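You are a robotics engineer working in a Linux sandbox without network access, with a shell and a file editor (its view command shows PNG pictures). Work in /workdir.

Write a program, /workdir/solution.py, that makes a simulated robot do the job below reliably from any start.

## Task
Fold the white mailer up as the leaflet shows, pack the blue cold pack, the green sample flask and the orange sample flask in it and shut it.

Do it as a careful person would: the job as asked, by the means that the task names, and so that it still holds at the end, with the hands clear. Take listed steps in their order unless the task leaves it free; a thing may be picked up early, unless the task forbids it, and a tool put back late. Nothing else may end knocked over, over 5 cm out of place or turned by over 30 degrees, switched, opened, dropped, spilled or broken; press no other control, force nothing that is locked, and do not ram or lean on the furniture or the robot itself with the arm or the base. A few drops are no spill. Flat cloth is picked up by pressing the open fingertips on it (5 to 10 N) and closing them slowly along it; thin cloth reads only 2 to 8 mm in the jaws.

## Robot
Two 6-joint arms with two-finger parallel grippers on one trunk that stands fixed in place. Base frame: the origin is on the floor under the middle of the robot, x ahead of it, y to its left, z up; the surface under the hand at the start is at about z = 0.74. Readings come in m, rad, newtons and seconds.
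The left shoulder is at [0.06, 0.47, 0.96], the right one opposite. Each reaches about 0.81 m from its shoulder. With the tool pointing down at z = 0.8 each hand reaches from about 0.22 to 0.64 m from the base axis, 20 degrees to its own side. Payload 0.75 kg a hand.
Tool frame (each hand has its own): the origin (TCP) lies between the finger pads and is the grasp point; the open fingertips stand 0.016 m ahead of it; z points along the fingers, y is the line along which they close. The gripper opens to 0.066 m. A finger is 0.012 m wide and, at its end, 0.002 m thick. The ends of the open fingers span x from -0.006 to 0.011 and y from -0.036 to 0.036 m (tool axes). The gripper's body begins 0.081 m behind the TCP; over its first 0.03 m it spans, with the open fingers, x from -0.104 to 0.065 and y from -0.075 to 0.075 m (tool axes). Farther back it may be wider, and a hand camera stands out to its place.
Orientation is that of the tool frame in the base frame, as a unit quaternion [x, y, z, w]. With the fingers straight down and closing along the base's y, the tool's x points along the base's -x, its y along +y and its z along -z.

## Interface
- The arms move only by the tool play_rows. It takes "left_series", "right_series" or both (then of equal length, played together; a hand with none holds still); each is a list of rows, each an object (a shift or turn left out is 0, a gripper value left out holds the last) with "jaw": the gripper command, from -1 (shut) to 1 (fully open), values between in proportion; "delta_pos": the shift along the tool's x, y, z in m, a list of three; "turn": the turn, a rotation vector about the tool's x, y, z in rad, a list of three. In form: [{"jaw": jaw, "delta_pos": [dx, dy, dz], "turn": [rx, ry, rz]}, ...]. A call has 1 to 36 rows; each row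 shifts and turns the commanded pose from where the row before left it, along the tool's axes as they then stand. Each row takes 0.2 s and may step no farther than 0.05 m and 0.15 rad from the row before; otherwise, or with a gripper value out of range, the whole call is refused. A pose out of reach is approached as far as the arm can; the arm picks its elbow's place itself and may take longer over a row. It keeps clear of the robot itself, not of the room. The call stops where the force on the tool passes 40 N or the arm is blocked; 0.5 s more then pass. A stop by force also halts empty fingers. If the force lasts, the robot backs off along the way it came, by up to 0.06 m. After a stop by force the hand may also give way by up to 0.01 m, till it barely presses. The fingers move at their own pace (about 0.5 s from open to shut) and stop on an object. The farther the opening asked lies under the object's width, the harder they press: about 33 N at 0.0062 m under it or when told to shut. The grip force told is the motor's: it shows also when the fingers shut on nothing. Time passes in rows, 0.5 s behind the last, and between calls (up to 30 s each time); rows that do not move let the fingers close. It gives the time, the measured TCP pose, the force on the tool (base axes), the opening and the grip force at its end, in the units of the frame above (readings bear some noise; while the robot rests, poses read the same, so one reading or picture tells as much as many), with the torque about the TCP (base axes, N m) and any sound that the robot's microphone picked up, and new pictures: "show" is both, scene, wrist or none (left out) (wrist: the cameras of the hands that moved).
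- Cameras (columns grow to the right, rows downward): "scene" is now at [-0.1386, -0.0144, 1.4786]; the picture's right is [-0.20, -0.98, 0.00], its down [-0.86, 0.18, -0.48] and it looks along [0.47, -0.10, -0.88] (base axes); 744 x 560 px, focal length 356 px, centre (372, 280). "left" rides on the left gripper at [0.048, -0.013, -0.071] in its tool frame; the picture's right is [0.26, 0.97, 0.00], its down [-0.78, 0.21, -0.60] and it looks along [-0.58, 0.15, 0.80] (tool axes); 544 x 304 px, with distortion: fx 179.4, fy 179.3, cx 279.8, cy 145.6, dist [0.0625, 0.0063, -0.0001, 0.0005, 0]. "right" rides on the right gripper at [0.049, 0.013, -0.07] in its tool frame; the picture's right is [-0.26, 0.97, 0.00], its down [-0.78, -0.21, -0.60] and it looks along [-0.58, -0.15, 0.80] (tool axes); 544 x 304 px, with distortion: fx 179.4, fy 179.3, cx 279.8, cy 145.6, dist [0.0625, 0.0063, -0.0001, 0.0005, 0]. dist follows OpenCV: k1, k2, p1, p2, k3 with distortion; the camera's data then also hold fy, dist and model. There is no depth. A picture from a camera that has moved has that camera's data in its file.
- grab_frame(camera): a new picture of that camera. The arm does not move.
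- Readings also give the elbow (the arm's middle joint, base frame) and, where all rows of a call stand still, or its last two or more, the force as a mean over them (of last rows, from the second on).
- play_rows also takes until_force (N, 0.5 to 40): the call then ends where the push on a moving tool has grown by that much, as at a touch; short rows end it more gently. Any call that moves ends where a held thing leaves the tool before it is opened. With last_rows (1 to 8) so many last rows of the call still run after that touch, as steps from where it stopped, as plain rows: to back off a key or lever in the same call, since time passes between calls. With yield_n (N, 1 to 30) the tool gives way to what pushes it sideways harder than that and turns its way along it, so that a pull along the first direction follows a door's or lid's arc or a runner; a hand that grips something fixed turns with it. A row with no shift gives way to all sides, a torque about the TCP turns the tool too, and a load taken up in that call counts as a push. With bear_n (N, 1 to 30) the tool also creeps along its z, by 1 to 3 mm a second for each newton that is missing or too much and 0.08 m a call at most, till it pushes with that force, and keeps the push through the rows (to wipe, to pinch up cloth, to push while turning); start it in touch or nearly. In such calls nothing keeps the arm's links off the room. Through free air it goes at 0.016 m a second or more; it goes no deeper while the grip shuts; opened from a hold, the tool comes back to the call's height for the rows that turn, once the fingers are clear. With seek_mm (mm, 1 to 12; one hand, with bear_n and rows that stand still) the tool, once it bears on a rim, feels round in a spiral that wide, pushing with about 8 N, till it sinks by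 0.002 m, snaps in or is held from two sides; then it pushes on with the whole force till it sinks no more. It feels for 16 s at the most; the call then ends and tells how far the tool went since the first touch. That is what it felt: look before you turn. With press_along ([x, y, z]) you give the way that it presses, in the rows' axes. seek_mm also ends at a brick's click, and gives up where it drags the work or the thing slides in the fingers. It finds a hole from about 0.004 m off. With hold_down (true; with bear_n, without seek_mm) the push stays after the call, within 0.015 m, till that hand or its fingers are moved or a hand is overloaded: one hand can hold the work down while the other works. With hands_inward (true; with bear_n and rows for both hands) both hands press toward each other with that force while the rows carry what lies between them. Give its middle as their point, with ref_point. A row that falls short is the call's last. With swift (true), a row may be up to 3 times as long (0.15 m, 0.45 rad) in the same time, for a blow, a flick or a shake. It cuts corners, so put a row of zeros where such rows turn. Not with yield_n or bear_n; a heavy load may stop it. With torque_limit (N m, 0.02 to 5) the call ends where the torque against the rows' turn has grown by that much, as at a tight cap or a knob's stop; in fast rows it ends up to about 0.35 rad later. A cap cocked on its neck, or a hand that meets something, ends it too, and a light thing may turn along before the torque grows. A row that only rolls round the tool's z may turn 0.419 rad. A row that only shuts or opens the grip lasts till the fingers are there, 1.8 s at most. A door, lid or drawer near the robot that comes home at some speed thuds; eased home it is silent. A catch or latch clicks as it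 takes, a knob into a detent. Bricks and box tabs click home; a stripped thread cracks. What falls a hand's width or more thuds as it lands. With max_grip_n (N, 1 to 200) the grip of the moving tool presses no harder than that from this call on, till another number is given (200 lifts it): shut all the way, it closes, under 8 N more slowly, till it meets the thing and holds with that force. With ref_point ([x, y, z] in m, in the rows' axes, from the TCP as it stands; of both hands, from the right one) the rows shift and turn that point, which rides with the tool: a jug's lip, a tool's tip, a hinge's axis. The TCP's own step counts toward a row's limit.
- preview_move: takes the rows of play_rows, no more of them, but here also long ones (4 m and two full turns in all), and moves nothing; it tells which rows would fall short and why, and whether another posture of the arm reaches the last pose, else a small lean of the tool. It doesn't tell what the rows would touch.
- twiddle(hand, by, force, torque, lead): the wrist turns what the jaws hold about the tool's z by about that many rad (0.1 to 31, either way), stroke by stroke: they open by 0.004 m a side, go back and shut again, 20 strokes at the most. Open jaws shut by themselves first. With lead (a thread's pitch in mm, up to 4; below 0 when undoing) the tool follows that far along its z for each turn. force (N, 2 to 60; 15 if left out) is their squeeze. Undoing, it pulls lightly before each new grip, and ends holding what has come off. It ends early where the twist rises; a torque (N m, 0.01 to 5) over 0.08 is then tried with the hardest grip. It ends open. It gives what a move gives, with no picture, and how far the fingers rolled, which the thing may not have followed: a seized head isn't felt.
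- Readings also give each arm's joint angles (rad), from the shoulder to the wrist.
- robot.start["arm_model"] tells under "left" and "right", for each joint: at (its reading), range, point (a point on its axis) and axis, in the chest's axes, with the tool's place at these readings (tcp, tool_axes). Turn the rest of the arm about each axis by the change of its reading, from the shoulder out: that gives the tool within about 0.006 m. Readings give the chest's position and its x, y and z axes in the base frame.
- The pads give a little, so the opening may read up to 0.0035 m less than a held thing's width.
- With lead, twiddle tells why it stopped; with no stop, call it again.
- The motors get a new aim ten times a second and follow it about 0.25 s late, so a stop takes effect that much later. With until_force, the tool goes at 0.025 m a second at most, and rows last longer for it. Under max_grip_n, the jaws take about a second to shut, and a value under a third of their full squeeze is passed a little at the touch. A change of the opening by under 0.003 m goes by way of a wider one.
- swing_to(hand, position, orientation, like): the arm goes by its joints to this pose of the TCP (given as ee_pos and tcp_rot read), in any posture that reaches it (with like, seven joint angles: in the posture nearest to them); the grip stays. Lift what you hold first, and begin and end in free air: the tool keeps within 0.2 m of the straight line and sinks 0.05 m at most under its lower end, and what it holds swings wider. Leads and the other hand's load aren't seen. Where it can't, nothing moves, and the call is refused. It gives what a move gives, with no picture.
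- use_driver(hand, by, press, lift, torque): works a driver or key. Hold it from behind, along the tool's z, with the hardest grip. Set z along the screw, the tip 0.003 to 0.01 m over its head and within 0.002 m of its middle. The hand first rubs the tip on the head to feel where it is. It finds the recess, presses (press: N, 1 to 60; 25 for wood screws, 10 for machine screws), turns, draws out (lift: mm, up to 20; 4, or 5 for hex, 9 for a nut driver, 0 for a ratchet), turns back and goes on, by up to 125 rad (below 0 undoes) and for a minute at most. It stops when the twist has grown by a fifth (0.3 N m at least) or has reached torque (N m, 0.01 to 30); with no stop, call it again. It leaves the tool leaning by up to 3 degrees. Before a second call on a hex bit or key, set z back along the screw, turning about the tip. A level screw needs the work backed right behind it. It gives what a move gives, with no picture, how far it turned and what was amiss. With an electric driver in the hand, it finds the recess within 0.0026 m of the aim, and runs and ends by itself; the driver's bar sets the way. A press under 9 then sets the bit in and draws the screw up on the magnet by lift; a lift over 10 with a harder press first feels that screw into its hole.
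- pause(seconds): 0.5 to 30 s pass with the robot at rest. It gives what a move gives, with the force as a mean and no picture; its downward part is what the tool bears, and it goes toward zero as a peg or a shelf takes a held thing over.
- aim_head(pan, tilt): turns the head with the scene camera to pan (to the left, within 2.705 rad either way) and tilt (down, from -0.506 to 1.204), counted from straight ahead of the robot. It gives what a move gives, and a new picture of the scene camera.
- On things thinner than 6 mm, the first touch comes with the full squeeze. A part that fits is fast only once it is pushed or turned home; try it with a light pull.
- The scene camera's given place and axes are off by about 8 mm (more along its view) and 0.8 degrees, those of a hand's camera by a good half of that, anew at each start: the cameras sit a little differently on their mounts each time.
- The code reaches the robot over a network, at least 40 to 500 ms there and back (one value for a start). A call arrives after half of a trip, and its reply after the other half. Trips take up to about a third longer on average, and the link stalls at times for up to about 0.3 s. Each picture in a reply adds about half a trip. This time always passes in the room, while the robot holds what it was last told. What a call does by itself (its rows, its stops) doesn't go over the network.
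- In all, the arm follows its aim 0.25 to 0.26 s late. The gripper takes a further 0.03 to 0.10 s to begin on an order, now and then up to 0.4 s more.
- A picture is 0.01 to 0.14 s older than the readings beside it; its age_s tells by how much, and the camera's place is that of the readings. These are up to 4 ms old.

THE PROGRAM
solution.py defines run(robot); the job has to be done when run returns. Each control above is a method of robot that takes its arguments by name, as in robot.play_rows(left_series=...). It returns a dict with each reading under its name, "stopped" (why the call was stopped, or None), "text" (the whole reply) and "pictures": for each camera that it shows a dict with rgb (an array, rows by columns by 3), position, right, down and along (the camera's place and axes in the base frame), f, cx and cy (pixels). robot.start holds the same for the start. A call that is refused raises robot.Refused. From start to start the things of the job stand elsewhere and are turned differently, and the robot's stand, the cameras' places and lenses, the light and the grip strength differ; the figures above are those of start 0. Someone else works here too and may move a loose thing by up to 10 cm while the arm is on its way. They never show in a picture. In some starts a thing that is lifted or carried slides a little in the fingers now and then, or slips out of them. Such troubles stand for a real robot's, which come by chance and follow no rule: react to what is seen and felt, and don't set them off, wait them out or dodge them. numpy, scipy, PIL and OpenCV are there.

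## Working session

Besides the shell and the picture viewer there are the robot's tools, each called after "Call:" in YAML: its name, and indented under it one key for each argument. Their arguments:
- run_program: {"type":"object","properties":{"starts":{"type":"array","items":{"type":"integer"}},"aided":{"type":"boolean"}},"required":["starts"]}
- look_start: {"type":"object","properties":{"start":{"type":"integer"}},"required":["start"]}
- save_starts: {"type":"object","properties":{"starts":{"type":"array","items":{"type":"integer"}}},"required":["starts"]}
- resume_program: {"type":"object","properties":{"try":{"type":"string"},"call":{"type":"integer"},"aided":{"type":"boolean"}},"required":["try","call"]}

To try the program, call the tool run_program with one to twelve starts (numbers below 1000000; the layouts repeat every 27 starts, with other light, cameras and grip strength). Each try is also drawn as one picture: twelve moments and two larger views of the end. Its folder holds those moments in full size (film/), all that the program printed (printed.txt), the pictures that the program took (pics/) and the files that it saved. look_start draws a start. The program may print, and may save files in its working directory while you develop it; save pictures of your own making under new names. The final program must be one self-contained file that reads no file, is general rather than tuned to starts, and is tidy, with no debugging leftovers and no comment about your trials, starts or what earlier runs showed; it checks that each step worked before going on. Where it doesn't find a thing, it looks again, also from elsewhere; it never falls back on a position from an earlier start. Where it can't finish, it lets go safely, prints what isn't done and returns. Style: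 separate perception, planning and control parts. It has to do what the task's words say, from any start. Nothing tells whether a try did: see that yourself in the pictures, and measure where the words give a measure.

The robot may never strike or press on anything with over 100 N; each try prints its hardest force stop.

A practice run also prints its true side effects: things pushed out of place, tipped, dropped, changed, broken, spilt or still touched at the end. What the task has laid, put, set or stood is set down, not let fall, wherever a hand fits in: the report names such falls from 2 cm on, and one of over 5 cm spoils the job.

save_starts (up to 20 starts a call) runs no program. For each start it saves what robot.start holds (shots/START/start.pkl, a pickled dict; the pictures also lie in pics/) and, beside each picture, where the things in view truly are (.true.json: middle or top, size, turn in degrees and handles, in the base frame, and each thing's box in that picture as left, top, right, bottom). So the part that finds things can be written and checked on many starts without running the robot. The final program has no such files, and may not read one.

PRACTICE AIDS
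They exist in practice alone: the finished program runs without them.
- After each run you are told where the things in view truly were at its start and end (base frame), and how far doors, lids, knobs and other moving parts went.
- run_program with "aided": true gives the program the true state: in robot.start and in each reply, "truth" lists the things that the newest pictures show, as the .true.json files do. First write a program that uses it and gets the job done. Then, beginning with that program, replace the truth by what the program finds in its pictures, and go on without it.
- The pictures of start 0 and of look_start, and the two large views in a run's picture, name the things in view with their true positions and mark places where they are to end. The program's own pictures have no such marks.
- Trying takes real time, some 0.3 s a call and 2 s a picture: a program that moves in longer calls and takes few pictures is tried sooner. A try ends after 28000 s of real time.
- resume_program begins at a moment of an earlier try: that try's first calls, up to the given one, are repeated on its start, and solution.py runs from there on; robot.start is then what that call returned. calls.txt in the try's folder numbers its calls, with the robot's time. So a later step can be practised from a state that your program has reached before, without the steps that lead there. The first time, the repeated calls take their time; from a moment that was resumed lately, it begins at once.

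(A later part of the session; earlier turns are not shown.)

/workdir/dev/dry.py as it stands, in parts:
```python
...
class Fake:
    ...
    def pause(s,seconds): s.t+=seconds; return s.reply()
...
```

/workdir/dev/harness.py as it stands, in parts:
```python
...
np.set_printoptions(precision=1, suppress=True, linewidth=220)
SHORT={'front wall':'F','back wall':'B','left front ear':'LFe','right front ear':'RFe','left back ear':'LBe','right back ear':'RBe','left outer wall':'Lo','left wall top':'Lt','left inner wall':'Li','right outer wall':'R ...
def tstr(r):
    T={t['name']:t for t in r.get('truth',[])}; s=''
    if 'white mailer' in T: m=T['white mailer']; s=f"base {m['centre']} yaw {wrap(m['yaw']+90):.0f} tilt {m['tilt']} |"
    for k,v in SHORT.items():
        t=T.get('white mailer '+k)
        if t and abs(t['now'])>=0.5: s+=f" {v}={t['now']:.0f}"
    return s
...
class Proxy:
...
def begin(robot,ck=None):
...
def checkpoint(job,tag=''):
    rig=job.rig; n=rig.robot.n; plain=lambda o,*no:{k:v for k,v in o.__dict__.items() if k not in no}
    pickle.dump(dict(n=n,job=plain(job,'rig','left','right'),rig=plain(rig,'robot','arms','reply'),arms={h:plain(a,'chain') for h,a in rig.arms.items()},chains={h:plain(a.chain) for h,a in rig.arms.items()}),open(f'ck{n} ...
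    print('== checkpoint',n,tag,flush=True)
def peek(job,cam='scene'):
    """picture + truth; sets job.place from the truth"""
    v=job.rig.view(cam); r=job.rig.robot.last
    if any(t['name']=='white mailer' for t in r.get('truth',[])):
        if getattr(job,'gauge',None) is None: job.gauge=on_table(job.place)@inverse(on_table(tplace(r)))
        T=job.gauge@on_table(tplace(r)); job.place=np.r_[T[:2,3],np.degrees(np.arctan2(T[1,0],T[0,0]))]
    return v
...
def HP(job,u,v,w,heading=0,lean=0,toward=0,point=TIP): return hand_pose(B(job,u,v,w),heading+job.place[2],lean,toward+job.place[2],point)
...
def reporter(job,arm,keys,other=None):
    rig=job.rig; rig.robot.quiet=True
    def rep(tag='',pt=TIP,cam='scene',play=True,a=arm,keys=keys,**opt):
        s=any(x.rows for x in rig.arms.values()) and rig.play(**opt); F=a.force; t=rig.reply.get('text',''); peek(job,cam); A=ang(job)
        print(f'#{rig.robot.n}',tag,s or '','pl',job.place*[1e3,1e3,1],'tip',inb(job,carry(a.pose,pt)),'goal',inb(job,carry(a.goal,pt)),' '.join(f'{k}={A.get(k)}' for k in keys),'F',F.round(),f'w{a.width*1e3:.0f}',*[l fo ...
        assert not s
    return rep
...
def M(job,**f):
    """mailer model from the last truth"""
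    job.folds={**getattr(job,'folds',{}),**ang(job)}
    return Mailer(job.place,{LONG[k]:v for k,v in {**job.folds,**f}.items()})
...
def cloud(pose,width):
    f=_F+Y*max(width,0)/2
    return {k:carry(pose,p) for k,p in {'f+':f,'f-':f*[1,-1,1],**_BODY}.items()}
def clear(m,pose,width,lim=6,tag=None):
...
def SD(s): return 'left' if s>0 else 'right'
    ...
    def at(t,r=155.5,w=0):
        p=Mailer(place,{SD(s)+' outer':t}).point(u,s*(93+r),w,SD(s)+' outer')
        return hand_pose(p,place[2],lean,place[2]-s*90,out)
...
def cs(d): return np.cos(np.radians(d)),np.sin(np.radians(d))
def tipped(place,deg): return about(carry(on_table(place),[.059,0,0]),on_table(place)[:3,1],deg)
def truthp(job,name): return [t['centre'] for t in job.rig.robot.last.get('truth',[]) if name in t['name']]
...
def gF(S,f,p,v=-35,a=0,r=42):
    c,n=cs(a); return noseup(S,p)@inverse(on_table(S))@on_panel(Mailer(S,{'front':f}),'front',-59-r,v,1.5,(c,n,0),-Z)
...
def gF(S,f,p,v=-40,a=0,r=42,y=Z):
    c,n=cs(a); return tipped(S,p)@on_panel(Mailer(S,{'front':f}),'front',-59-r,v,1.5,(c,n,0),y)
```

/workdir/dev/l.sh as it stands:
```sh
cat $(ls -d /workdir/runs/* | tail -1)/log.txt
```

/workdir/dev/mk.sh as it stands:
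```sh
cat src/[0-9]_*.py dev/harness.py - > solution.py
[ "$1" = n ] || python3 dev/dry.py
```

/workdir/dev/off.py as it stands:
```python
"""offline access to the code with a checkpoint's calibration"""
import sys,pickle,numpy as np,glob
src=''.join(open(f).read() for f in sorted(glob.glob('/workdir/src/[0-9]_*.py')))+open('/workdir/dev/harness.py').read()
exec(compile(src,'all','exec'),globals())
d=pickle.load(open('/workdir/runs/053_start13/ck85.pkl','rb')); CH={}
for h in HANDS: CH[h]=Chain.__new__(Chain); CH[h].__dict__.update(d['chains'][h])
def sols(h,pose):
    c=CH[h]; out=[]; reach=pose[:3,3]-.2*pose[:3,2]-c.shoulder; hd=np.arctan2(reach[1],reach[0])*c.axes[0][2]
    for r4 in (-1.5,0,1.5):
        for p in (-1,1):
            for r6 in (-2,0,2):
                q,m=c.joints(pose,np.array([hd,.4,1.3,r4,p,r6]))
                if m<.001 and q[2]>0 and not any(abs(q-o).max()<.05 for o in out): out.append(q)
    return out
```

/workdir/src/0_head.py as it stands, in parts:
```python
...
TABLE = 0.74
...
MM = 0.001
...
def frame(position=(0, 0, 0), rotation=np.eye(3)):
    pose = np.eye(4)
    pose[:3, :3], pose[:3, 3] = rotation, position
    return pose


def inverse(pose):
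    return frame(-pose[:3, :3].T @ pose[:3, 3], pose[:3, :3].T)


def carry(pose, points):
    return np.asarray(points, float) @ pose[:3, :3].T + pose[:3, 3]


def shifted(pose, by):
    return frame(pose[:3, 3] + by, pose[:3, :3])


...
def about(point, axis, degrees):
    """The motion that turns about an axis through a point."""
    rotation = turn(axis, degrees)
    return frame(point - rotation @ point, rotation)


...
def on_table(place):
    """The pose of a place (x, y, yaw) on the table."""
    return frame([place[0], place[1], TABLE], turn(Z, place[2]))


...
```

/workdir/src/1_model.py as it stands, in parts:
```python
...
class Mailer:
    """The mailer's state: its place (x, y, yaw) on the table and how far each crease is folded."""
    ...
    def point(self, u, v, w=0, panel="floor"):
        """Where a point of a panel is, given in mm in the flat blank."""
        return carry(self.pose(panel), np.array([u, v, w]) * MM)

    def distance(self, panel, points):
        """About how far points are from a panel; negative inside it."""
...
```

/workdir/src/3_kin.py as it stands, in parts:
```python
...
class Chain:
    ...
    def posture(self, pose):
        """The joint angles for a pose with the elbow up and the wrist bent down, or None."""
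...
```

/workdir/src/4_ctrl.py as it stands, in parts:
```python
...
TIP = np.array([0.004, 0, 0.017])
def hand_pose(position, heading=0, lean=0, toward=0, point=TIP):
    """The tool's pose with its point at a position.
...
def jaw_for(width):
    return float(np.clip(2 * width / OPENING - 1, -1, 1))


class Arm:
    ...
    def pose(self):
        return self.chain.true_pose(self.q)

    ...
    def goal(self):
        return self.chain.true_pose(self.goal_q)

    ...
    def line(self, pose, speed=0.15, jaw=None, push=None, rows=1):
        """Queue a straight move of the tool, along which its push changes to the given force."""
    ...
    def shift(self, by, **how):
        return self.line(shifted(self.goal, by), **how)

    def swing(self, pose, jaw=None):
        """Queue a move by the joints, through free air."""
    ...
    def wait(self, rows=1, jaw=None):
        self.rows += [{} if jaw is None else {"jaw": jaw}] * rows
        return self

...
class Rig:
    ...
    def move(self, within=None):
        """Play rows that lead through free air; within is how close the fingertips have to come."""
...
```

```bash
cd /workdir; sh dev/l.sh
```

```text
#54 t0 grab scene base [0.294, -0.242, 0.741] yaw -2 tilt 0 | Lo=6 Lt=14 Li=19 
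#56 moved  pl [ 303.6 -214.3    0.1] tip [ -0.5 192.1  50.5] goal [  1.7 193.5  48.8] Lo=6.0 Lt=12.8 Li=45.0 F=0.2 B=-0.2 lid=None F [  5. -11.  -4.] w2
      base [0.298, -0.216, 0.742] yaw 0 tilt 0 | Lo=6 Lt=13 Li=45
#58 presented  pl [ 308.7 -211.3    2.1] tip [-14.4 192.   86. ] goal [-15.4 191.1  83.8] Lo=8.6 Lt=10.8 Li=43.0 F=None B=None lid=-1.9 F [  4. -10.  -4.] w2
      base [0.303, -0.213, 0.772] yaw 2 tilt 15 | Lo=9 Lt=11 Li=43 lid=-2
#61 laid  pl [ 305.5 -204.3    0.1] tip [  0.2 190.7  43.9] goal [ -0.3 183.5  48.8] Lo=5.3 Lt=12.3 Li=54.8 F=None B=None lid=6.1 F [-5.  9.  3.] w2
      base [0.3, -0.206, 0.756] yaw 0 tilt 7 | LFe=3 LBe=2 Lo=5 Lt=12 Li=55 lid=6 Rw=1 flap=1
#63 35  pl [ 299.5 -204.3   -1.8] tip [256.7 -52.3 113. ] goal [256.  -52.7 122.8] Lo=5.3 Lt=11.7 Li=55.6 F=None B=18.8 lid=11.5 F [12. -0. -8.] w0
   clear 35 f+/left inner -1; f-/left inner -1
#65 55  pl [ 296.5 -205.4   -2.5] tip [208.2 -51.5 171.8] goal [206.7 -50.6 180.4] Lo=3.7 Lt=10.2 Li=57.0 F=None B=38.7 lid=11.1 F [10. -1. -7.] w0
   clear 55 f+/left inner -1; f-/left inner 0
#67 72  pl [ 297.6 -205.2   -2.2] tip [146.7 -52.7 195.7] goal [143.  -50.3 200.2] Lo=3.1 Lt=8.8 Li=57.0 F=None B=58.8 lid=9.7 F [10. -1. -5.] w0
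   clear 72 f+/left inner -1; f-/left inner 2
#69 90  pl [ 297.6 -205.2   -2.2] tip [ 79.1 -47.  189.9] goal [ 77.7 -46.9 194. ] Lo=0.0 Lt=8.8 Li=57.2 F=None B=78.6 lid=8.8 F [ 8. -0. -4.] w0
   clear 90 f+/left inner -1
#71 110  pl [ 297.5 -205.3   -1.8] tip [ 20.  -42.6 162.9] goal [ 18.3 -42.5 165.3] Lo=0.0 Lt=8.8 Li=57.2 F=None B=99.9 lid=8.1 F [ 9.  0. -3.] w0
   clear 110 f+/left inner -1
#73 130  pl [ 297.5 -205.3   -1.8] tip [-25.7 -40.8 127.6] goal [-27.9 -40.6 130.2] Lo=0.0 Lt=8.8 Li=57.2 F=None B=121.3 lid=7.2 F [ 8.  2. -3.] w0
   clear 130 f+/left inner -1
#75 147  pl [ 297.5 -205.3   -1.8] tip [-58.  -42.5  95.1] goal [-61.3 -41.7  96.6] Lo=0.0 Lt=8.8 Li=57.1 F=0.9 B=136.6 lid=10.7 F [ 7.  2. -2.] w0
   clear 147 f+/left inner -1
#78 rest  pl [ 297.5 -205.9   -1.9] tip [ 146.7 -139.4  197.2] goal [ 145.8 -140.3  200.2] Lo=-0.0 Lt=8.9 Li=57.0 F=None B=78.3 lid=1.3 F [-9.  2.  4.] w0
      base [0.292, -0.208, 0.742] yaw -2 tilt 0 | B=78 LFe=1 LBe=-1 RBe=-1 Lt=9 Li=57 lid=1 Rw=1 flap=1
== checkpoint 78 
#80 nose up  pl [ 364.5 -199.9   -1.5] tip [-111.5  -66.9  146.7] goal [-116.   -58.2  148.9] Lo=5.3 Lt=13.0 Li=59.3 F=0.8 B=None lid=51.5 F [3. 1. 1.] w66
      base [0.358, -0.203, 0.799] yaw -1 tilt 26 | F=1 LFe=1 LBe=-7 Lo=5 Lt=13 Li=59 Ro=-1 lid=52 Rw=1 flap=1
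[[0.27, -0.193, 0.836]] [ 273.7 -215.   807.1]
#82 in  pl [ 375.  -190.7   -1.8] tip [-85.2 -83.9  80.4] goal [-89.4 -67.1  85.6] Lo=5.7 Lt=12.5 Li=56.0 F=0.8 B=None lid=95.5 F [ -4. -10.  -5.] w66
   clear in f+/PLATE 8
#84 shut  pl [ 375.5 -187.7   -2.8] tip [-82.8 -88.1  83. ] goal [-88.5 -71.7  85.6] Lo=3.6 Lt=11.1 Li=56.3 F=19.5 B=None lid=92.4 F [ -4. -10.  -0.] w6
      base [0.369, -0.19, 0.771] yaw -3 tilt 24 | F=20 LFe=1 LBe=-5 Lo=4 Lt=11 Li=56 Ro=-1 lid=92 Rw=1 flap=-28
#86 45  pl [ 371.3 -187.2   -3. ] tip [-80.6 -90.   70.3] goal [-84.4 -72.3  75.3] Lo=2.0 Lt=9.8 Li=58.1 F=34.1 B=None lid=97.3 F [ -8. -15.   6.] w6
      base [0.365, -0.189, 0.762] yaw -3 tilt 17 | F=34 LFe=1 LBe=-2 Lo=2 Lt=10 Li=58 Ro=-1 lid=97 Rw=1 flap=-44
#88 65  pl [ 367.7 -187.2   -3.6] tip [-73.1 -91.   57.1] goal [-76.1 -72.8  62.5] Lo=1.2 Lt=9.8 Li=58.6 F=57.8 B=None lid=103.9 F [ -8. -15.   4.] w4
      base [0.362, -0.189, 0.753] yaw -4 tilt 9 | F=58 LFe=1 LBe=-2 Lo=1 Lt=10 Li=59 Ro=-1 lid=104 Rw=1 flap=-73
#90 90  pl [ 367.5 -185.2   -3. ] tip [-63.7 -91.3  38.6] goal [-67.8 -73.4  43.5] Lo=0.5 Lt=10.7 Li=59.6 F=83.6 B=None lid=None F [ -9. -16.   7.] w3
      base [0.362, -0.187, 0.742] yaw -3 tilt 0 | F=84 LFe=1 RFe=3 LBe=-2 Lo=0 Lt=11 Li=60 Ro=-1 Rw=1 flap=-106
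#92 over  pl [ 364.5 -167.2    0.1] tip [-51.5 -92.2  37. ] goal [-54.3 -87.7  41. ] Lo=None Lt=None Li=34.8 F=103.6 B=None lid=115.2 F [-6. -5.  5.] w3
      base [0.359, -0.169, 0.744] yaw 0 tilt 1 | F=104 RBe=-1 Li=35 Ro=2 lid=115 Rw=1 flap=-128
   clear over f-/front -1; f-/lid 5; f-/flap -1; f-/right front ear -1
#95 back  pl [ 356.7 -165.9    1. ] tip [-60.8 -91.9  39.8] goal [-62.2 -88.1  43.5] Lo=None Lt=-0.4 Li=34.6 F=86.7 B=None lid=106.2 F [5. 4. 2.] w2
      base [0.351, -0.168, 0.744] yaw 1 tilt 1 | F=87 LBe=-1 Li=35 Ro=1 lid=106 Rw=1 flap=-114
== checkpoint 95 
```

View /workdir/runs/056_start13/film.png

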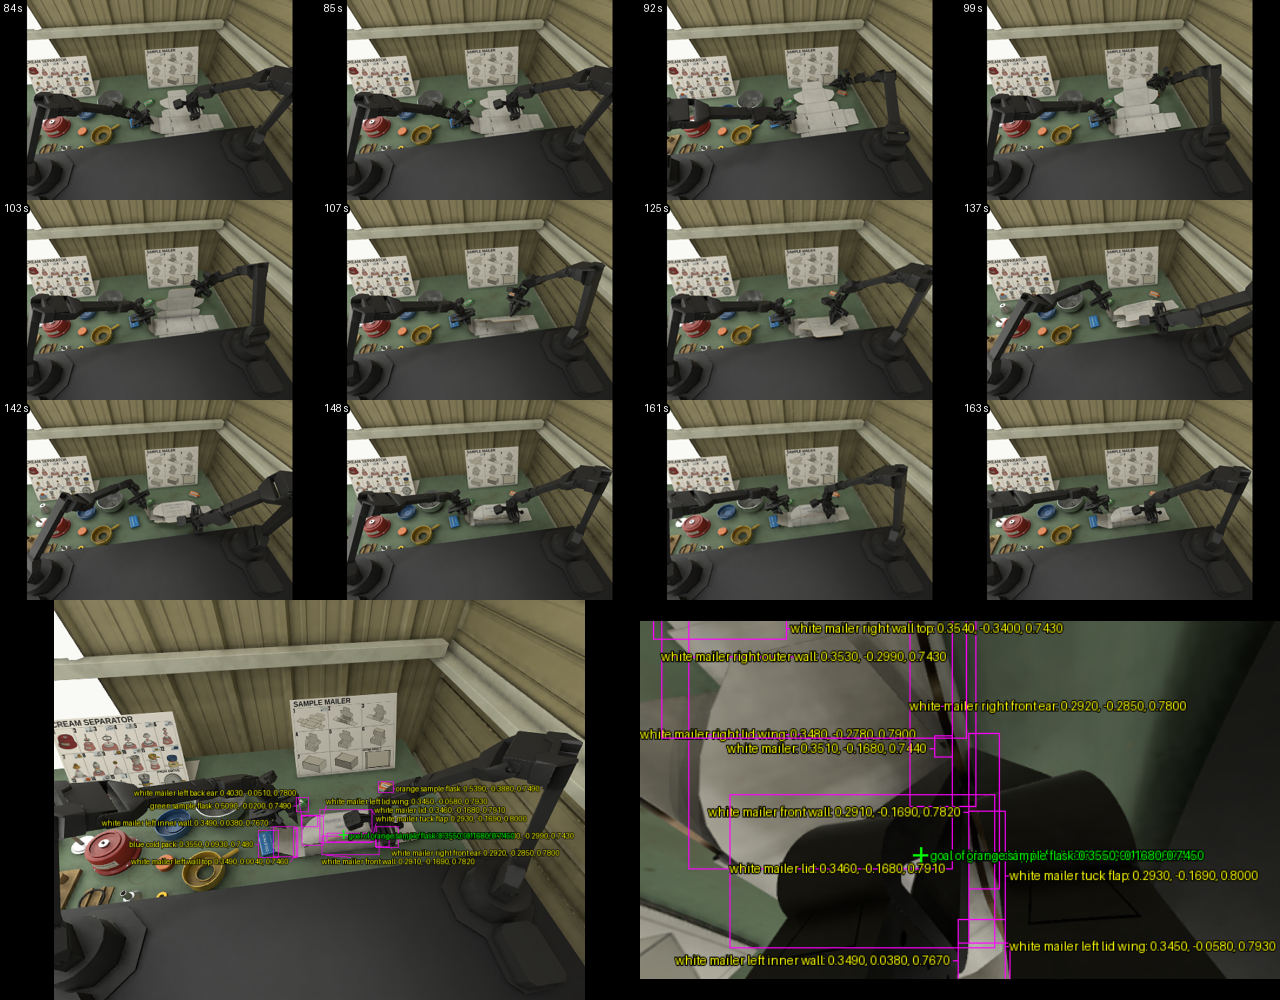

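```bash
cd /workdir; cat >> dev/harness.py <<'E'
def st(job): print('     ',tstr(job.rig.robot.last),flush=True)
def ear_pose(job,s,wall,t,r=42,w=22,lean=45,bear=15,base=None,heading=None):
    """shut fingertips pushing an ear's outer face; wall=+1 back, -1 front"""
    pl=job.place if base is None else base; c,n=cs(t); off=5
    u=wall*(59-r*n+off*c); v=s*(90+r*c+off*n); toward=-s*(90+wall*bear)
    hd=toward if heading is None else heading
    return hand_pose(carry(on_table(pl),np.array([u,v,w])*MM),pl[2]+hd,lean,pl[2]+toward)
E
cat > tmp/r.py <<'E'
def run(robot):
    job=begin(robot,'/workdir/runs/056_start13/ck78.pkl'); rig=job.rig; L,R=job.left,job.right; DRY='DRY' in globals()
    peek(job); K=('Lo','Lt','Li','F','B','lid'); rep=reporter(job,R,K); S=np.array([.345,-.18,0])
    R.line(HP(job,60,-230,200,-20,0,0)); rig.move()
    L.shift(O,push=O).line(on_table(S)@inverse(on_table(job.place))@L.goal,.08); job.place=S; R.swing(HP(job,-80,-170,200,-90,20,0),jaw=1); rep('moved'); st(job)
    S=job.place.copy(); h=L.goal; v=-55
    y=-Z; g=gF(S,30,25,v,y=y); low=TIP+Y*.033*np.sign(g[:3,1]@-Z); at=lambda u,w: frame(carry(on_table(S),np.array([u,v,w])*MM)-g[:3,:3]@low,g[:3,:3])
    R.line(at(-135,130),jaw=1); L.line(tipped(S,25)@h,.08); rep('nose up'); st(job); print(truthp(job,'front wall'),carry(tipped(S,25),Mailer(S).point(-96.5,0,1.5))*1e3)
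    R.line(at(-125,68)).line(at(-100,62),.08).line(g,.08); rep('in'); job.place=S; clear(M(job),at(-125,68),.066,tag='in')
    R.wait(1,jaw=0).wait(1,jaw=-1); rep('shut'); st(job)
    for f,p in ((45,18),(65,10),(90,0)):
        R.line(gF(S,f,p,v,y=y),rows=4,speed=1); L.line(tipped(S,p)@h,rows=4,speed=1); rep(f); st(job)
    L.wait(2,jaw=jaw_for(.03)).shift(-.06*L.goal[:3,2]); R.shift(O,push=-3*Z); rep('let go'); st(job)
    checkpoint(job)
    for wall,key,lean,bear in ((1,'LBe',45,15),(-1,'LFe',35,5)):
        rep=reporter(job,L,(key,'F','B','lid','Li')); pl=job.place.copy(); f=lambda t,**k: ear_pose(job,1,wall,t,lean=lean,bear=bear,base=pl,**k)
        L.line(shifted(f(-35),.07*Z),jaw=-1).line(f(-35)); rep('start'); t0=-35
        for t in (20,50,80,110,130,145):
            for tt in np.linspace(t0,t,4)[1:]: L.line(f(tt),.08)
            t0=t; rep(t); clear(M(job),L.goal,0,3,tag=t)
        rig.robot.pause(seconds=5)
        L.line(f(110)).line(f(70,r=50)).shift(.07*Z); rep('rest'); st(job)
    checkpoint(job)
E
sh dev/mk.sh < tmp/r.py; grep 'clear' tmp/dry/log.txt
```

```text
dry ok, sim s 57
   clear in f+/PLATE 6; f-/lid 2
   clear 20 f-/left back ear 1; f-/left inner -1
   clear 50 f+/left back ear -1; f-/left back ear -1; f-/left inner -1; rail/left inner 1
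   clear 80 f+/left back ear -1; f-/left back ear -1; cube/left inner -1
   clear 110 f+/back -1; f+/left back ear -1; f-/back -1; f-/left back ear -1; cube/left inner -1
   clear 130 f+/back -1; f+/left back ear -0; f-/back -1; f-/left back ear -1
   clear 145 f+/back -1; f-/back -1; f-/left back ear -1
   clear 20 f+/left wing -1; f-/left wing -1
   clear 50 f+/left wing -1; f-/left wing -1; cube/left inner -1
   clear 80 f+/left wing -1; f-/left wing -1; rail/left wing -1; cube/left inner -1
   clear 110 f+/left wing -1; f-/left wing -1; rail/left wing -1
   clear 130 f+/lid -1; f+/left wing -1; f-/lid -1; f-/left wing -1; rail/left wing -1; cube/left wing 3
   clear 145 f+/lid -1; f+/left wing -1; f-/lid -1; f-/left wing -1; rail/lid 1; rail/left wing -1; cube/left wing -1; wrist/left wing 3
```

```bash
cd /workdir; cat > tmp/t.py <<'E'
exec(open('/workdir/dev/off.py').read())
class J: pass
job=J(); job.place=np.array([.345,-.18,0])
def contact(m,name,pose,width=0):
    P=np.vstack(list(cloud(pose,width).values())); d=m.distance(name,P); i=d.argmin()
    return d[i]*1e3, carry(inverse(m.pose(name)),P[i])*1e3
for wall,name in ((1,'left back ear'),(-1,'left front ear')):
  for lean in (35,45,55):
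    for bear in (0,15,30):
      for hd in (0,90,180,-90):
        toward=-(90+wall*bear); res=[]; ok=True; bad=set()
        for t in (-25,20,50,80,110,130,140):
            p=ear_pose(job,1,wall,t,lean=lean,bear=bear,heading=toward+hd)
            if CH['left'].posture(p) is None: ok=False; break
            m=Mailer(job.place,{'back':80,'front':90,'left inner':38,name:t-3})
            bad|={o.rsplit(' ',1)[0] for o in clear(m,p,0,5) if name not in o}
            d,q=contact(m,name,p); res.append(f'{d:.0f}@{abs(q[0])-59:.0f},{q[1]-90:.0f}')
        if ok: print(name,lean,bear,hd,' '.join(res),bad)
E
python3 tmp/t.py
```

```text
left back ear 35 0 0 -1@30,37 -1@18,44 -1@22,40 -1@25,47 -1@16,47 -1@17,46 -1@18,46 {'mount/lid', 'mount/left wing', 'rail/left wing'}
left back ear 35 0 90 -1@27,43 -1@35,51 -1@41,51 -1@20,53 -1@15,41 -1@16,42 -1@17,43 {'rail/left inner', 'mount/left wing', 'rail/left wing'}
left back ear 35 0 180 -1@52,51 -1@25,49 -1@35,49 -1@24,50 -1@19,43 -1@17,46 -1@18,46 {'mount/left inner', 'rail/left wing', 'cube/left wing'}
left back ear 35 0 -90 -1@58,47 -1@46,47 -1@19,50 -1@14,46 -1@15,41 -1@16,42 -1@17,43 {'rail/left inner', 'cube/left wing', 'rail/left wing'}
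left back ear 35 15 0 -1@32,45 -1@45,52 -1@37,45 -1@25,50 -1@36,40 -1@27,44 -1@43,37 {'wrist/left wing', 'mount/lid', 'mount/left wing', 'rail/left wing', 'rail/lid', 'f+/back', 'f+/left wing'}
left back ear 35 15 180 -1@57,46 -1@25,39 -1@41,53 -1@21,51 -1@22,43 -1@70,27 -1@70,20 {'wrist/left wing', 'f-/left wing', 'f-/back', 'mount/left inner', 'rail/left wing', 'rail/lid', 'cube/left wing'}
left back ear 45 0 0 -1@52,48 -1@28,42 -1@14,47 -1@22,51 -1@17,44 -1@18,45 -0@19,46 {'mount/left wing', 'rail/left wing', 'cube/left inner'}
left back ear 45 0 90 -1@33,45 -1@36,52 -1@14,52 -1@15,47 -1@16,41 -1@17,42 -1@17,42 {'rail/left inner', 'mount/left wing', 'rail/left wing'}
left back ear 45 0 180 -1@26,49 -1@17,44 -1@14,47 -1@19,46 -1@17,44 -1@18,45 -0@19,46 {'mount/left inner', 'mount/table', 'rail/left wing', 'cube/left wing'}
left back ear 45 15 0 -1@37,44 -1@34,49 -1@22,48 -1@19,50 -1@20,44 -1@18,46 -1@69,25 {'wrist/left wing', 'rail/left wing', 'mount/left wing', 'f+/back', 'f+/left wing', 'cube/left inner'}
left back ear 45 15 90 -1@54,49 -1@30,49 -1@13,49 -1@16,40 -1@19,41 -1@20,42 -1@24,41 {'wrist/left wing', 'rail/left inner', 'mount/left wing', 'f-/left wing', 'f-/back', 'rail/left wing', 'f+/back', 'f+/left wing'}
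left back ear 45 15 180 -1@33,44 -1@15,47 -1@22,41 -1@19,50 -1@20,44 -1@18,46 0@71,18 {'wrist/left wing', 'f-/left wing', 'f-/back', 'mount/left inner', 'mount/table', 'rail/left wing', 'cube/left wing'}
left back ear 55 0 0 -1@28,38 -1@17,44 -1@24,46 -1@19,49 -1@17,44 -0@18,45 0@19,45 {'cube/table', 'rail/left wing', 'cube/left inner'}
left back ear 55 0 90 -1@38,47 -1@24,47 -1@25,51 -1@15,47 -1@16,41 -1@17,42 -1@18,42 {'rail/left inner', 'mount/left wing', 'rail/table'}
left back ear 55 0 180 -1@28,38 -1@17,44 -1@13,47 -1@19,49 -1@17,44 -0@18,45 0@19,45 {'mount/left inner', 'mount/table', 'rail/left wing'}
left back ear 55 15 0 -1@23,50 -1@15,50 -1@27,50 -1@20,43 -1@17,45 -0@18,46 1@19,46 {'wrist/left wing', 'mount/left wing', 'cube/table', 'rail/left wing', 'f+/left wing', 'cube/left inner'}
left back ear 55 15 90 -1@49,52 -1@20,50 -1@17,43 -1@16,41 -1@16,42 -1@17,43 -1@18,43 {'wrist/left wing', 'rail/left inner', 'mount/left wing', 'f-/left wing', 'f-/back', 'rail/left wing', 'rail/table', 'cube/left inner'}
left back ear 55 15 180 -1@22,50 -1@32,48 -1@18,49 -1@17,48 -1@17,45 -0@18,46 1@19,46 {'wrist/left wing', 'f+/left inner', 'rail/left inner', 'f-/left wing', 'mount/left inner', 'mount/table', 'rail/left wing'}
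left front ear 35 0 0 -1@24,48 -1@39,43 -1@48,48 -1@36,49 -1@39,34 -1@37,34 -1@41,29 {'f-/front'}
left front ear 35 0 90 -1@23,43 -1@28,48 -1@23,48 -1@25,48 -1@25,37 -1@27,36 -1@35,38 {'rail/left inner', 'mount/left wing'}
left front ear 35 0 180 -1@31,48 -1@23,50 -1@41,49 -1@26,42 -1@26,43 -1@32,40 -1@23,45 {'mount/left inner', 'f+/front'}
left front ear 35 0 -90 -1@36,45 -1@47,47 -1@32,51 -1@22,47 -1@28,35 -1@28,39 -1@42,24 {'rail/left inner', 'mount/PLATE', 'f-/front', 'f+/front'}
left front ear 35 15 0 -1@26,38 -1@52,52 -1@39,47 -1@30,37 -1@36,40 -1@50,28 -1@61,18 {'f-/front', 'rail/PLATE'}
left front ear 35 15 90 -1@24,52 -1@41,47 -1@22,43 -1@22,37 -1@50,29 -1@28,41 -1@59,21 {'f+/front', 'rail/left inner', 'mount/left wing', 'f-/front'}
left front ear 35 15 180 -1@32,41 -1@39,50 -1@29,43 -1@26,46 -1@47,29 -1@35,40 -1@28,34 {'mount/left inner', 'f+/front', 'rail/PLATE'}
left front ear 35 15 -90 -1@21,46 -1@31,44 -1@38,51 -1@22,37 -1@27,35 -1@40,23 -1@30,38 {'f+/front', 'rail/left inner', 'mount/PLATE', 'f-/front'}
left front ear 35 30 0 -1@44,50 -1@48,48 -1@36,49 -1@39,34 -1@41,29 -1@42,40 -1@55,38 {'f-/front', 'rail/PLATE'}
left front ear 35 30 90 -1@38,44 -1@23,48 -1@25,48 -1@25,37 -1@35,38 -1@32,37 -1@42,3 {'cube/PLATE', 'f+/front', 'f-/front'}
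left front ear 35 30 180 -1@45,50 -1@41,49 -1@26,42 -1@26,43 -1@23,45 -1@66,20 -1@32,21 {'mount/PLATE', 'rail/PLATE', 'f+/front'}
left front ear 35 30 -90 -1@23,50 -1@32,51 -1@22,47 -1@28,35 -1@42,24 -1@41,16 -1@62,16 {'f+/front', 'mount/PLATE', 'f-/front', 'rail/PLATE'}
left front ear 45 0 0 -1@27,47 -1@23,50 -1@24,40 -1@24,39 -1@24,46 -1@39,34 -1@68,12 {'f-/front', 'cube/left inner'}
left front ear 45 0 90 -1@23,43 -1@40,49 -1@29,51 -1@22,47 -1@22,38 -1@31,35 -1@23,37 {'rail/left inner', 'mount/left wing'}
left front ear 45 0 180 -1@40,47 -1@35,46 -1@37,51 -1@27,45 -1@24,46 -1@32,37 -1@48,25 {'mount/left inner', 'mount/table', 'f+/front'}
left front ear 45 15 90 -1@43,49 -1@28,45 -1@28,49 -1@22,37 -1@28,36 -1@38,30 -1@44,20 {'rail/left inner', 'f-/front', 'f+/front'}
left front ear 55 0 0 -1@38,48 -1@21,50 -1@30,46 -1@25,42 -1@25,43 -1@27,40 -1@33,36 {'cube/table', 'f-/front', 'cube/left inner'}
left front ear 55 0 90 -1@42,53 -1@28,49 -1@31,51 -1@22,47 -1@22,38 -1@21,38 -1@31,34 {'rail/left inner', 'mount/left wing', 'rail/table'}
left front ear 55 0 180 -1@27,40 -1@33,53 -1@29,47 -1@25,42 -1@25,43 -1@27,40 -1@29,38 {'mount/left inner', 'mount/table'}
```

```bash
cd /workdir; cat >> dev/harness.py <<'E'
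EAR={1:((-30,20,60,100,140),(46,42,32,30,32),(0,0,0,-15,-40)),-1:((-30,20,60,100,140),(32,32,30,28,30),(8,8,0,-10,-25))}
def ear2(job,s,wall,t,base=None,r=43,w=22):
    ts,ls,bs=EAR[wall]; return ear_pose(job,s,wall,t,r,np.interp(t,(40,100),(w-4,w+8)),np.interp(t,ts,ls),np.interp(t,ts,bs),base)
E
cat > tmp/t.py <<'E'
exec(open('/workdir/dev/off.py').read())
class J: pass
job=J(); job.place=np.array([.345,-.18,0])
def contact(m,name,pose,width=0):
    P=np.vstack(list(cloud(pose,width).values())); d=m.distance(name,P); i=d.argmin()
    return d[i]*1e3, carry(inverse(m.pose(name)),P[i])*1e3
Rp=gF(job.place,90,0,-55,y=-Z); RC=cloud(Rp,0)
from scipy.spatial import cKDTree
T=cKDTree(np.vstack(list(RC.values())))
for wall,name in ((1,'left back ear'),(-1,'left front ear')):
    for t in (-30,0,20,40,60,80,100,120,140):
        p=ear2(job,1,wall,t)
        for a in np.arange(t-40,t+40,1.):
            m=Mailer(job.place,{'back':80,'front':90,'left inner':38,'left back ear':85,name:a}); d,q=contact(m,name,p)
            if a>t-12 and d>0: break
        print(name,t,CH['left'].posture(p) is not None,f'ear {a} @h{abs(q[0])-59:.0f} r{q[1]-90:.0f}',[o for o in clear(m,p,0,12) if name not in o],'R',round(T.query(np.vstack(list(cloud(p,0).values())))[0].min()*1e3))
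E
python3 tmp/t.py
```

```text
left back ear -30 True ear -41.0 @h25 r40 ['cube/left inner 6', 'mount/left wing -1'] R 105
left back ear 0 True ear 20.0 @h45 r53 ['f-/left outer 12', 'cube/left inner -0', 'mount/left wing 0'] R 87
left back ear 20 True ear 33.0 @h37 r54 ['f+/left outer 12', 'f-/left outer 12', 'cube/left inner 1', 'mount/left wing 9'] R 72
left back ear 40 True ear 48.0 @h32 r55 ['f+/left outer 12', 'f-/left outer 12', 'cube/left inner 7'] R 50
left back ear 60 True ear 65.0 @h28 r53 ['rail/left wing 1'] R 33
left back ear 80 True ear 83.0 @h19 r48 ['rail/left wing -1'] R 30
left back ear 100 True ear 101.0 @h23 r50 ['rail/left wing -1'] R 28
left back ear 120 True ear 119.0 @h24 r45 ['rail/left wing 3'] R 7
left back ear 140 True ear 137.0 @h26 r45 ['rail/left wing 9', 'cube/left front ear 4'] R 7
left front ear -30 True ear -7.0 @h63 r42 ['rail/PLATE 9'] R 7
left front ear 0 True ear 16.0 @h60 r51 [] R 13
left front ear 20 True ear 31.0 @h57 r54 [] R 12
left front ear 40 True ear 47.0 @h51 r54 [] R 4
left front ear 60 True ear 64.0 @h52 r55 [] R 2
left front ear 80 True ear 82.0 @h27 r44 [] R 2
left front ear 100 True ear 102.0 @h31 r41 ['f+/left back ear 9', 'rail/left wing 7'] R 1
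left front ear 120 True ear 122.0 @h31 r42 ['f+/left back ear 3', 'rail/left wing 4'] R 1
left front ear 140 True ear 146.0 @h72 r25 ['f+/left back ear 2', 'rail/lid 8', 'rail/left wing 6'] R 1
```

```bash
cd /workdir; cat > tmp/t2.py <<'E'
exec(open('/workdir/dev/off.py').read())
S=np.array([.345,-.18,0])
for y in (Z,-Z):
  for v in (-55,-68):
    for f,p in ((30,25),(45,18),(65,10),(90,0),(110,0)):
        g=gF(S,f,p,v,y=y); print(y[2],v,f,'mount dir',-g[:3,0].round(2),[np.round(q,2).tolist() for q in sols('right',g)])
E
python3 tmp/t2.py
```

```text
1.0 -55 30 mount dir [-0. -1. -0.] [[1.2, 0.08, 2.48, 2.05, -0.62, 0.49], [1.2, 0.08, 2.48, -1.09, 0.68, -2.66]]
1.0 -55 45 mount dir [-0. -1. -0.] [[1.1, 0.09, 2.44, 2.28, -0.54, 0.2], [1.1, 0.09, 2.44, -0.86, 0.6, -2.94]]
1.0 -55 65 mount dir [-0. -1. -0.] [[0.96, 0.13, 2.35, 2.72, -0.52, -0.33], [0.96, 0.13, 2.35, -0.42, 0.58, 2.81]]
1.0 -55 90 mount dir [-0. -1. -0.] [[0.79, 0.27, 2.2, -0.0, 0.71, 2.3]]
1.0 -55 110 mount dir [-0. -1. -0.] [[0.63, 0.46, 1.93, -2.91, -1.02, -1.15], [0.63, 0.46, 1.93, 0.24, 1.08, 1.99]]
1.0 -68 30 mount dir [-0. -1. -0.] [[1.18, 0.05, 2.52, 2.02, -0.6, 0.5], [1.18, 0.05, 2.52, -1.12, 0.66, -2.64]]
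1.0 -68 45 mount dir [-0. -1. -0.] [[1.08, 0.06, 2.48, 2.26, -0.52, 0.2], [1.08, 0.06, 2.48, -0.88, 0.58, -2.94]]
1.0 -68 65 mount dir [-0. -1. -0.] [[0.93, 0.11, 2.39, 2.72, -0.5, -0.35], [0.93, 0.11, 2.39, -0.43, 0.56, 2.8]]
1.0 -68 90 mount dir [-0. -1. -0.] [[0.76, 0.25, 2.23, -0.0, 0.69, 2.27]]
1.0 -68 110 mount dir [-0. -1. -0.] [[0.6, 0.44, 1.96, -2.91, -1.01, -1.17], [0.6, 0.44, 1.96, 0.23, 1.07, 1.97]]
-1.0 -55 30 mount dir [-0.  1. -0.] [[1.21, 0.1, 2.46, -1.08, 0.68, 0.48], [1.21, 0.1, 2.46, 2.06, -0.63, -2.66]]
-1.0 -55 45 mount dir [-0.  1. -0.] [[1.12, 0.1, 2.42, -0.85, 0.61, 0.2], [1.12, 0.1, 2.42, 2.29, -0.55, -2.94]]
-1.0 -55 65 mount dir [-0.  1. -0.] [[0.97, 0.15, 2.33, -0.42, 0.59, -0.32], [0.97, 0.15, 2.33, 2.73, -0.53, 2.82]]
-1.0 -55 90 mount dir [-0.  1. -0.] [[0.81, 0.28, 2.18, -0.0, 0.72, -0.82]]
-1.0 -55 110 mount dir [-0.  1. -0.] [[0.64, 0.46, 1.92, -2.9, -1.03, 2.01], [0.64, 0.46, 1.92, 0.24, 1.09, -1.14]]
-1.0 -68 30 mount dir [-0.  1. -0.] [[1.19, 0.07, 2.5, -1.1, 0.67, 0.49], [1.19, 0.07, 2.5, 2.04, -0.61, -2.65]]
-1.0 -68 45 mount dir [-0.  1. -0.] [[1.09, 0.07, 2.46, -0.87, 0.59, 0.2], [1.09, 0.07, 2.46, 2.27, -0.53, -2.94]]
-1.0 -68 65 mount dir [-0.  1. -0.] [[0.94, 0.12, 2.37, -0.42, 0.57, -0.34], [0.94, 0.12, 2.37, 2.72, -0.51, 2.81]]
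-1.0 -68 90 mount dir [-0.  1. -0.] [[0.78, 0.25, 2.22, -0.0, 0.7, -0.85]]
-1.0 -68 110 mount dir [-0.  1. -0.] [[0.62, 0.45, 1.95, -2.91, -1.02, 1.98], [0.62, 0.45, 1.95, 0.23, 1.08, -1.16]]
```

```bash
cd /workdir; cat >> dev/harness.py <<'E'
EAR={1:((-30,20,60,100,140),(42,40,34,32,32),(0,0,-5,-20,-35)),-1:((-30,20,60,100,140),(30,30,30,30,30),(0,0,0,0,-10))}
EW={1:.044,-1:.0}
def ear2(job,s,wall,t,base=None,r=43,w=22):
    ts,ls,bs=EAR[wall]; p=ear_pose(job,s,wall,t,r,np.interp(t,(40,100),(w-4,w+8)),np.interp(t,ts,ls),np.interp(t,ts,bs),base)
    return p@frame(-Y*EW[wall]/2*wall*s)
E
cat > tmp/t.py <<'E'
exec(open('/workdir/dev/off.py').read())
class J: pass
job=J(); job.place=S=np.array([.345,-.18,0])
def contact(m,name,pose,width=0):
    P=np.vstack(list(cloud(pose,width).values())); d=m.distance(name,P); i=d.argmin()
    return d[i]*1e3, carry(inverse(m.pose(name)),P[i])*1e3
for f,p in ((30,25),(45,18),(65,10),(90,0),(110,0)):
    g=gF(S,f,p,-58,30,y=-Z); print(f,np.round(CH['right'].posture(g),2).tolist(),clear(Mailer(S,{'back':80,'front':f}),g,0) if p==0 else '')
Rp=gF(job.place,90,0,-58,30,y=-Z); RC=cloud(Rp,0)
from scipy.spatial import cKDTree
T=cKDTree(np.vstack(list(RC.values())))
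for wall,name in ((1,'left back ear'),(-1,'left front ear')):
    for t in (-30,0,20,40,60,80,100,120,140):
        p=ear2(job,1,wall,t)
        for a in np.arange(t-20,t+40,1.):
            m=Mailer(job.place,{'back':80,'front':90,'left inner':38,'left back ear':85,name:a}); d,q=contact(m,name,p,EW[wall])
            if a>t-12 and d>0: break
        print(name,t,CH['left'].posture(p) is not None,f'ear {a} @h{abs(q[0])-59:.0f} r{q[1]-90:.0f}',[o for o in clear(m,p,EW[wall],12) if name not in o],'R',round(T.query(np.vstack(list(cloud(p,0).values())))[0].min()*1e3))
E
python3 tmp/t.py
```

```text
Traceback (most recent call last):
  File "/workdir/tmp/t.py", line 8, in <module>
    g=gF(S,f,p,-58,30,y=-Z); print(f,np.round(CH['right'].posture(g),2).tolist(),clear(Mailer(S,{'back':80,'front':f}),g,0) if p==0 else '')
                                     ~~~~~~~~^^^^^^^^^^^^^^^^^^^^^^^^^^
TypeError: unsupported operand type(s) for *: 'NoneType' and 'float'
```

```bash
cd /workdir; sed -i "s/np.round(CH\['right'\].posture(g),2).tolist()/np.round(sols('right',g),2).tolist()/" tmp/t.py; python3 tmp/t.py
```

```text
30 [[0.87, -0.01, 2.78, 0.15, -0.38, -1.09], [0.87, -0.01, 2.78, -2.99, 0.44, 2.05]] 
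45 [[0.77, 0.0, 2.73, -0.29, -0.26, -0.68], [0.77, 0.0, 2.73, 2.85, 0.32, 2.46]] 
65 [[0.64, 0.07, 2.62, -1.35, -0.25, 0.35], [0.64, 0.07, 2.62, 1.79, 0.31, -2.79]] 
90 [[0.5, 0.22, 2.45, -1.96, -0.46, 0.95], [0.5, 0.22, 2.45, 1.18, 0.52, -2.2]] ['f+/front -1', 'f+/right front ear -1', 'f-/front -1', 'f-/right front ear -1']
110 [[0.39, 0.4, 2.18, -2.29, -0.84, 1.33], [0.39, 0.4, 2.18, 0.85, 0.9, -1.82]] ['f+/front -1', 'f+/right front ear -1', 'f-/front -1', 'f-/right front ear -1']
left back ear -30 True ear -41.0 @h24 r39 ['f-/left outer 12', 'cube/left inner -1', 'mount/left wing -1'] R 131
left back ear 0 True ear 7.0 @h56 r52 ['f-/left outer 12', 'cube/left inner 1'] R 125
left back ear 20 True ear 23.0 @h54 r54 ['f+/left outer 12', 'f-/left outer 12', 'cube/left inner 0'] R 117
left back ear 40 True ear 42.0 @h15 r42 ['f+/left outer 12', 'f-/left outer 12', 'cube/left inner 7'] R 99
left back ear 60 True ear 63.0 @h17 r44 ['f-/left front ear 11', 'rail/left wing 7'] R 77
left back ear 80 True ear 82.0 @h20 r45 ['f-/front 10', 'f-/left front ear -1'] R 56
left back ear 100 True ear 100.0 @h23 r47 ['f-/front 1', 'f-/left front ear -1'] R 39
left back ear 120 True ear 118.0 @h24 r45 ['f-/front -1', 'f-/left front ear -1', 'cube/left front ear 8'] R 36
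left back ear 140 True ear 137.0 @h26 r45 ['f-/front -1', 'cube/front 9', 'cube/left front ear 0'] R 40
left front ear -30 True ear -3.0 @h59 r52 [] R 79
left front ear 0 True ear 19.0 @h60 r47 [] R 87
left front ear 20 True ear 34.0 @h57 r51 [] R 86
left front ear 40 True ear 49.0 @h54 r54 [] R 81
left front ear 60 True ear 64.0 @h52 r55 [] R 69
left front ear 80 True ear 82.0 @h27 r45 [] R 56
left front ear 100 True ear 102.0 @h31 r41 ['f+/left back ear 12'] R 40
left front ear 120 True ear 126.0 @h72 r25 ['f+/left back ear 10'] R 28
left front ear 140 True ear 153.0 @h69 r29 ['f+/left back ear 10', 'f-/front 10'] R 16
```

```bash
cd /workdir; cat > tmp/t.py <<'E'
exec(open('/workdir/dev/off.py').read())
import itertools
class J: pass
job=J(); job.place=S=np.array([.345,-.18,0])
from scipy.spatial import cKDTree
Rp=gF(job.place,90,0,-60,20,y=-Z); print(np.round(sols('right',Rp),2)); T=cKDTree(np.vstack(list(cloud(Rp,0).values())))
name='left back ear'
for t in (-25,0,30,60,90,115,137):
    out=[]
    for lean,bear,hd,w in itertools.product((28,36,44,50),(10,0,-15,-30,-45),(-30,0,30),(16,28)):
        p=ear_pose(job,1,1,t,43,w,lean,bear,heading=-(90+bear)+hd); C=cloud(p,0); P=np.vstack(list(C.values()))[::2]
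        c=[]
        for Bv in (80,92):
            m=Mailer(job.place,{'back':Bv,'front':90,'left inner':20,name:t})
            c+=[(m.distance(n,P).min()*1e3,n) for n in ('lid','left wing','back','front','left front ear','left inner')]
        c+=[(T.query(P)[0].min()*1e3-12,'R'),((min(C[k][:,2].min() for k in _BODY)-TABLE)*1e3-10,'table')]
        F=np.vstack([C['f+'],C['f-']]); m=Mailer(job.place,{'back':88,name:t}); q=carry(inverse(m.pose(name)),F)*1e3; ins=(q[:,0]<131)&(q[:,1]<144.5)&(q[:,1]>90); i=q[ins,2].argmax(); h=q[ins][i]
        out.append((min(c),lean,bear,hd,w,round(h[0]-59),round(h[1]-90),p))
    out.sort(key=lambda o:-min(o[0][0],20)+max(0,o[5]/max(o[6],1)-.6)*20); k=0
    for o in out:
        if CH['left'].posture(o[-1]) is not None:
            print(t,f'{o[0][0]:.0f} {o[0][1]}',o[1:7]); k+=1
            if k>5: break
E
time python3 tmp/t.py
```

```text
[[ 0.6  0.2  2.4 -2.5 -0.4  1.5]
 [ 0.6  0.2  2.4  0.7  0.5 -1.6]]
-25 16 left wing (50, 10, 30, 28, 34, 53)
-25 13 table (50, 10, 30, 16, 22, 53)
-25 15 left wing (50, 0, 30, 28, 39, 54)
-25 9 left wing (44, 0, 30, 16, 31, 54)
-25 9 left inner (50, 0, 30, 16, 25, 53)
-25 14 left wing (50, 10, -30, 28, 49, 53)
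0 18 left inner (50, 0, -30, 28, 42, 53)
0 16 left inner (50, 10, -30, 28, 40, 53)
0 11 left inner (50, -15, 30, 28, 33, 53)
0 10 left inner (50, 0, 30, 28, 31, 54)
0 9 left wing (44, 0, -30, 16, 33, 53)
0 8 left wing (44, 10, -30, 16, 31, 54)
30 14 left front ear (50, -45, 30, 28, 32, 54)
30 12 left wing (50, -15, 30, 28, 27, 52)
30 14 left wing (44, -15, -30, 28, 40, 54)
30 11 left inner (50, 10, 30, 28, 23, 48)
30 11 left inner (50, 0, 30, 28, 27, 53)
30 12 left wing (36, -30, -30, 16, 39, 54)
60 13 left wing (50, -15, 0, 28, 29, 43)
60 12 left wing (50, -15, -30, 28, 28, 46)
60 10 left front ear (44, -45, -30, 28, 39, 54)
60 9 left front ear (44, -45, 30, 28, 38, 54)
60 10 left wing (50, -15, 30, 28, 30, 41)
60 8 left front ear (50, -45, -30, 28, 36, 53)
90 16 left front ear (50, -15, 0, 28, 29, 46)
90 10 left wing (50, 0, 0, 16, 17, 44)
90 9 left front ear (50, -15, 0, 16, 17, 45)
90 9 left wing (44, -15, 0, 16, 16, 45)
90 9 left wing (44, -15, 0, 28, 28, 45)
90 8 left wing (50, 0, 0, 28, 29, 44)
115 5 left front ear (44, -30, 0, 28, 29, 46)
115 2 left wing (50, 0, 0, 16, 17, 43)
115 3 left wing (50, -15, 0, 28, 29, 42)
115 1 left front ear (44, -15, 0, 16, 17, 42)
115 -0 left wing (36, -45, 30, 16, 16, 42)
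115 -1 left front ear (44, -45, -30, 16, 17, 43)
137 -1 left wing (50, 10, -30, 16, 11, 39)
137 -1 lid (44, -30, 0, 16, 17, 42)
137 -1 left front ear (44, -45, 0, 16, 17, 41)
137 -1 left front ear (50, -45, 0, 16, 17, 41)
137 -1 left front ear (50, -45, -30, 16, 18, 44)
137 -1 left wing (50, 0, 30, 16, 16, 42)
real	2m34.868s
user	2m33.532s
sys	0m1.280s
```

```bash
cd /workdir; cat >> dev/harness.py <<'E'
EAR={1:((-30,20,60,100,140),(50,50,48,46,44),(5,0,-12,-20,-28)),-1:((-30,20,60,100,140),(32,32,32,35,38),(0,0,0,0,-5))}
def ear2(job,s,wall,t,base=None,r=43,w=27):
    ts,ls,bs=EAR[wall]; return ear_pose(job,s,wall,t,r,w,np.interp(t,ts,ls),np.interp(t,ts,bs),base)
def do_ear(job,a,s,wall,dwell=5,top=143):
    key=SD(s)[0].upper()+'FB'[wall>0]+'e'; rep=reporter(job,a,(key,'F','B','lid')); pl=job.place.copy(); f=lambda t,**k: ear2(job,s,wall,t,pl,**k)
    t0=-40; out=on_table(pl)[:3,1]*s
    a.line(shifted(f(t0),.04*Z+.06*out),jaw=-1).line(f(t0)); rep('start')
    for t in (20,60,100,125,top):
        for tt in np.linspace(t0,t,4)[1:]: a.line(f(tt),.08)
        t0=t; rep(t); clear(M(job),a.pose,0,3,tag=t)
    job.rig.robot.pause(seconds=dwell)
    a.line(f(110)).line(f(70,r=50)).shift(.05*Z+.06*out); rep('rest'); st(job)
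E
cat > tmp/r.py <<'E'
def run(robot):
    job=begin(robot,'/workdir/runs/056_start13/ck78.pkl'); rig=job.rig; L,R=job.left,job.right; DRY='DRY' in globals()
    if DRY: job.folds.update(B=80,Li=20,Lt=0,lid=0)
    peek(job); K=('Lo','Lt','Li','F','B','lid'); rep=reporter(job,R,K); S=np.array([.345,-.18,0])
    R.line(HP(job,60,-230,200,-20,0,0)); rig.move()
    L.shift(O,push=O).line(on_table(S)@inverse(on_table(job.place))@L.goal,.08); job.place=S; R.swing(HP(job,-80,-170,200,90,20,0),jaw=1); rep('moved'); st(job)
    S=job.place.copy(); h=L.goal; v=-58
    y=-Z; g=gF(S,30,25,v,y=y); low=TIP+Y*.033*np.sign(g[:3,1]@-Z); at=lambda u,w: frame(carry(on_table(S),np.array([u,v,w])*MM)-g[:3,:3]@low,g[:3,:3])
    R.line(at(-135,130),jaw=1); L.line(tipped(S,25)@h,.08); rep('nose up'); st(job); print(truthp(job,'front wall'),carry(tipped(S,25),Mailer(S).point(-96.5,0,1.5))*1e3)
    R.line(at(-125,68)).line(at(-100,62),.08).line(g,.08); rep('in'); job.place=S; clear(M(job),at(-125,68),.066,tag='in')
    R.wait(1,jaw=0).wait(1,jaw=-1); rep('shut'); st(job)
    for f,p in ((45,18),(65,10),(90,0)):
        R.line(gF(S,f,p,v,y=y),rows=4,speed=1); L.line(tipped(S,p)@h,rows=4,speed=1); rep(f); st(job)
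    R.wait(2,jaw=jaw_for(.007)).line(gF(S,90,0,v,20,y=y)).wait(2,jaw=-1); rep('lean')
    L.line(about(Mailer(S).point(0,172,1.5),on_table(S)[:3,0],-20)@h).wait(2,jaw=jaw_for(.02)).shift(-.06*L.goal[:3,2]); R.shift(O,push=-3*Z); rep('let go'); st(job)
    checkpoint(job)
    if DRY: job.folds.update(F=90)
    do_ear(job,L,1,-1); do_ear(job,L,1,1)
    checkpoint(job)
E
sh dev/mk.sh < tmp/r.py; grep 'clear' tmp/dry/log.txt
```

```text
dry ok, sim s 55
   clear in f+/PLATE 6
   clear 20 f-/left front ear -1
   clear 60 
   clear 100 
   clear 125 
   clear 143 
   clear 20 
   clear 60 
   clear 100 
   clear 125 
   clear 143 rail/left wing 1
```

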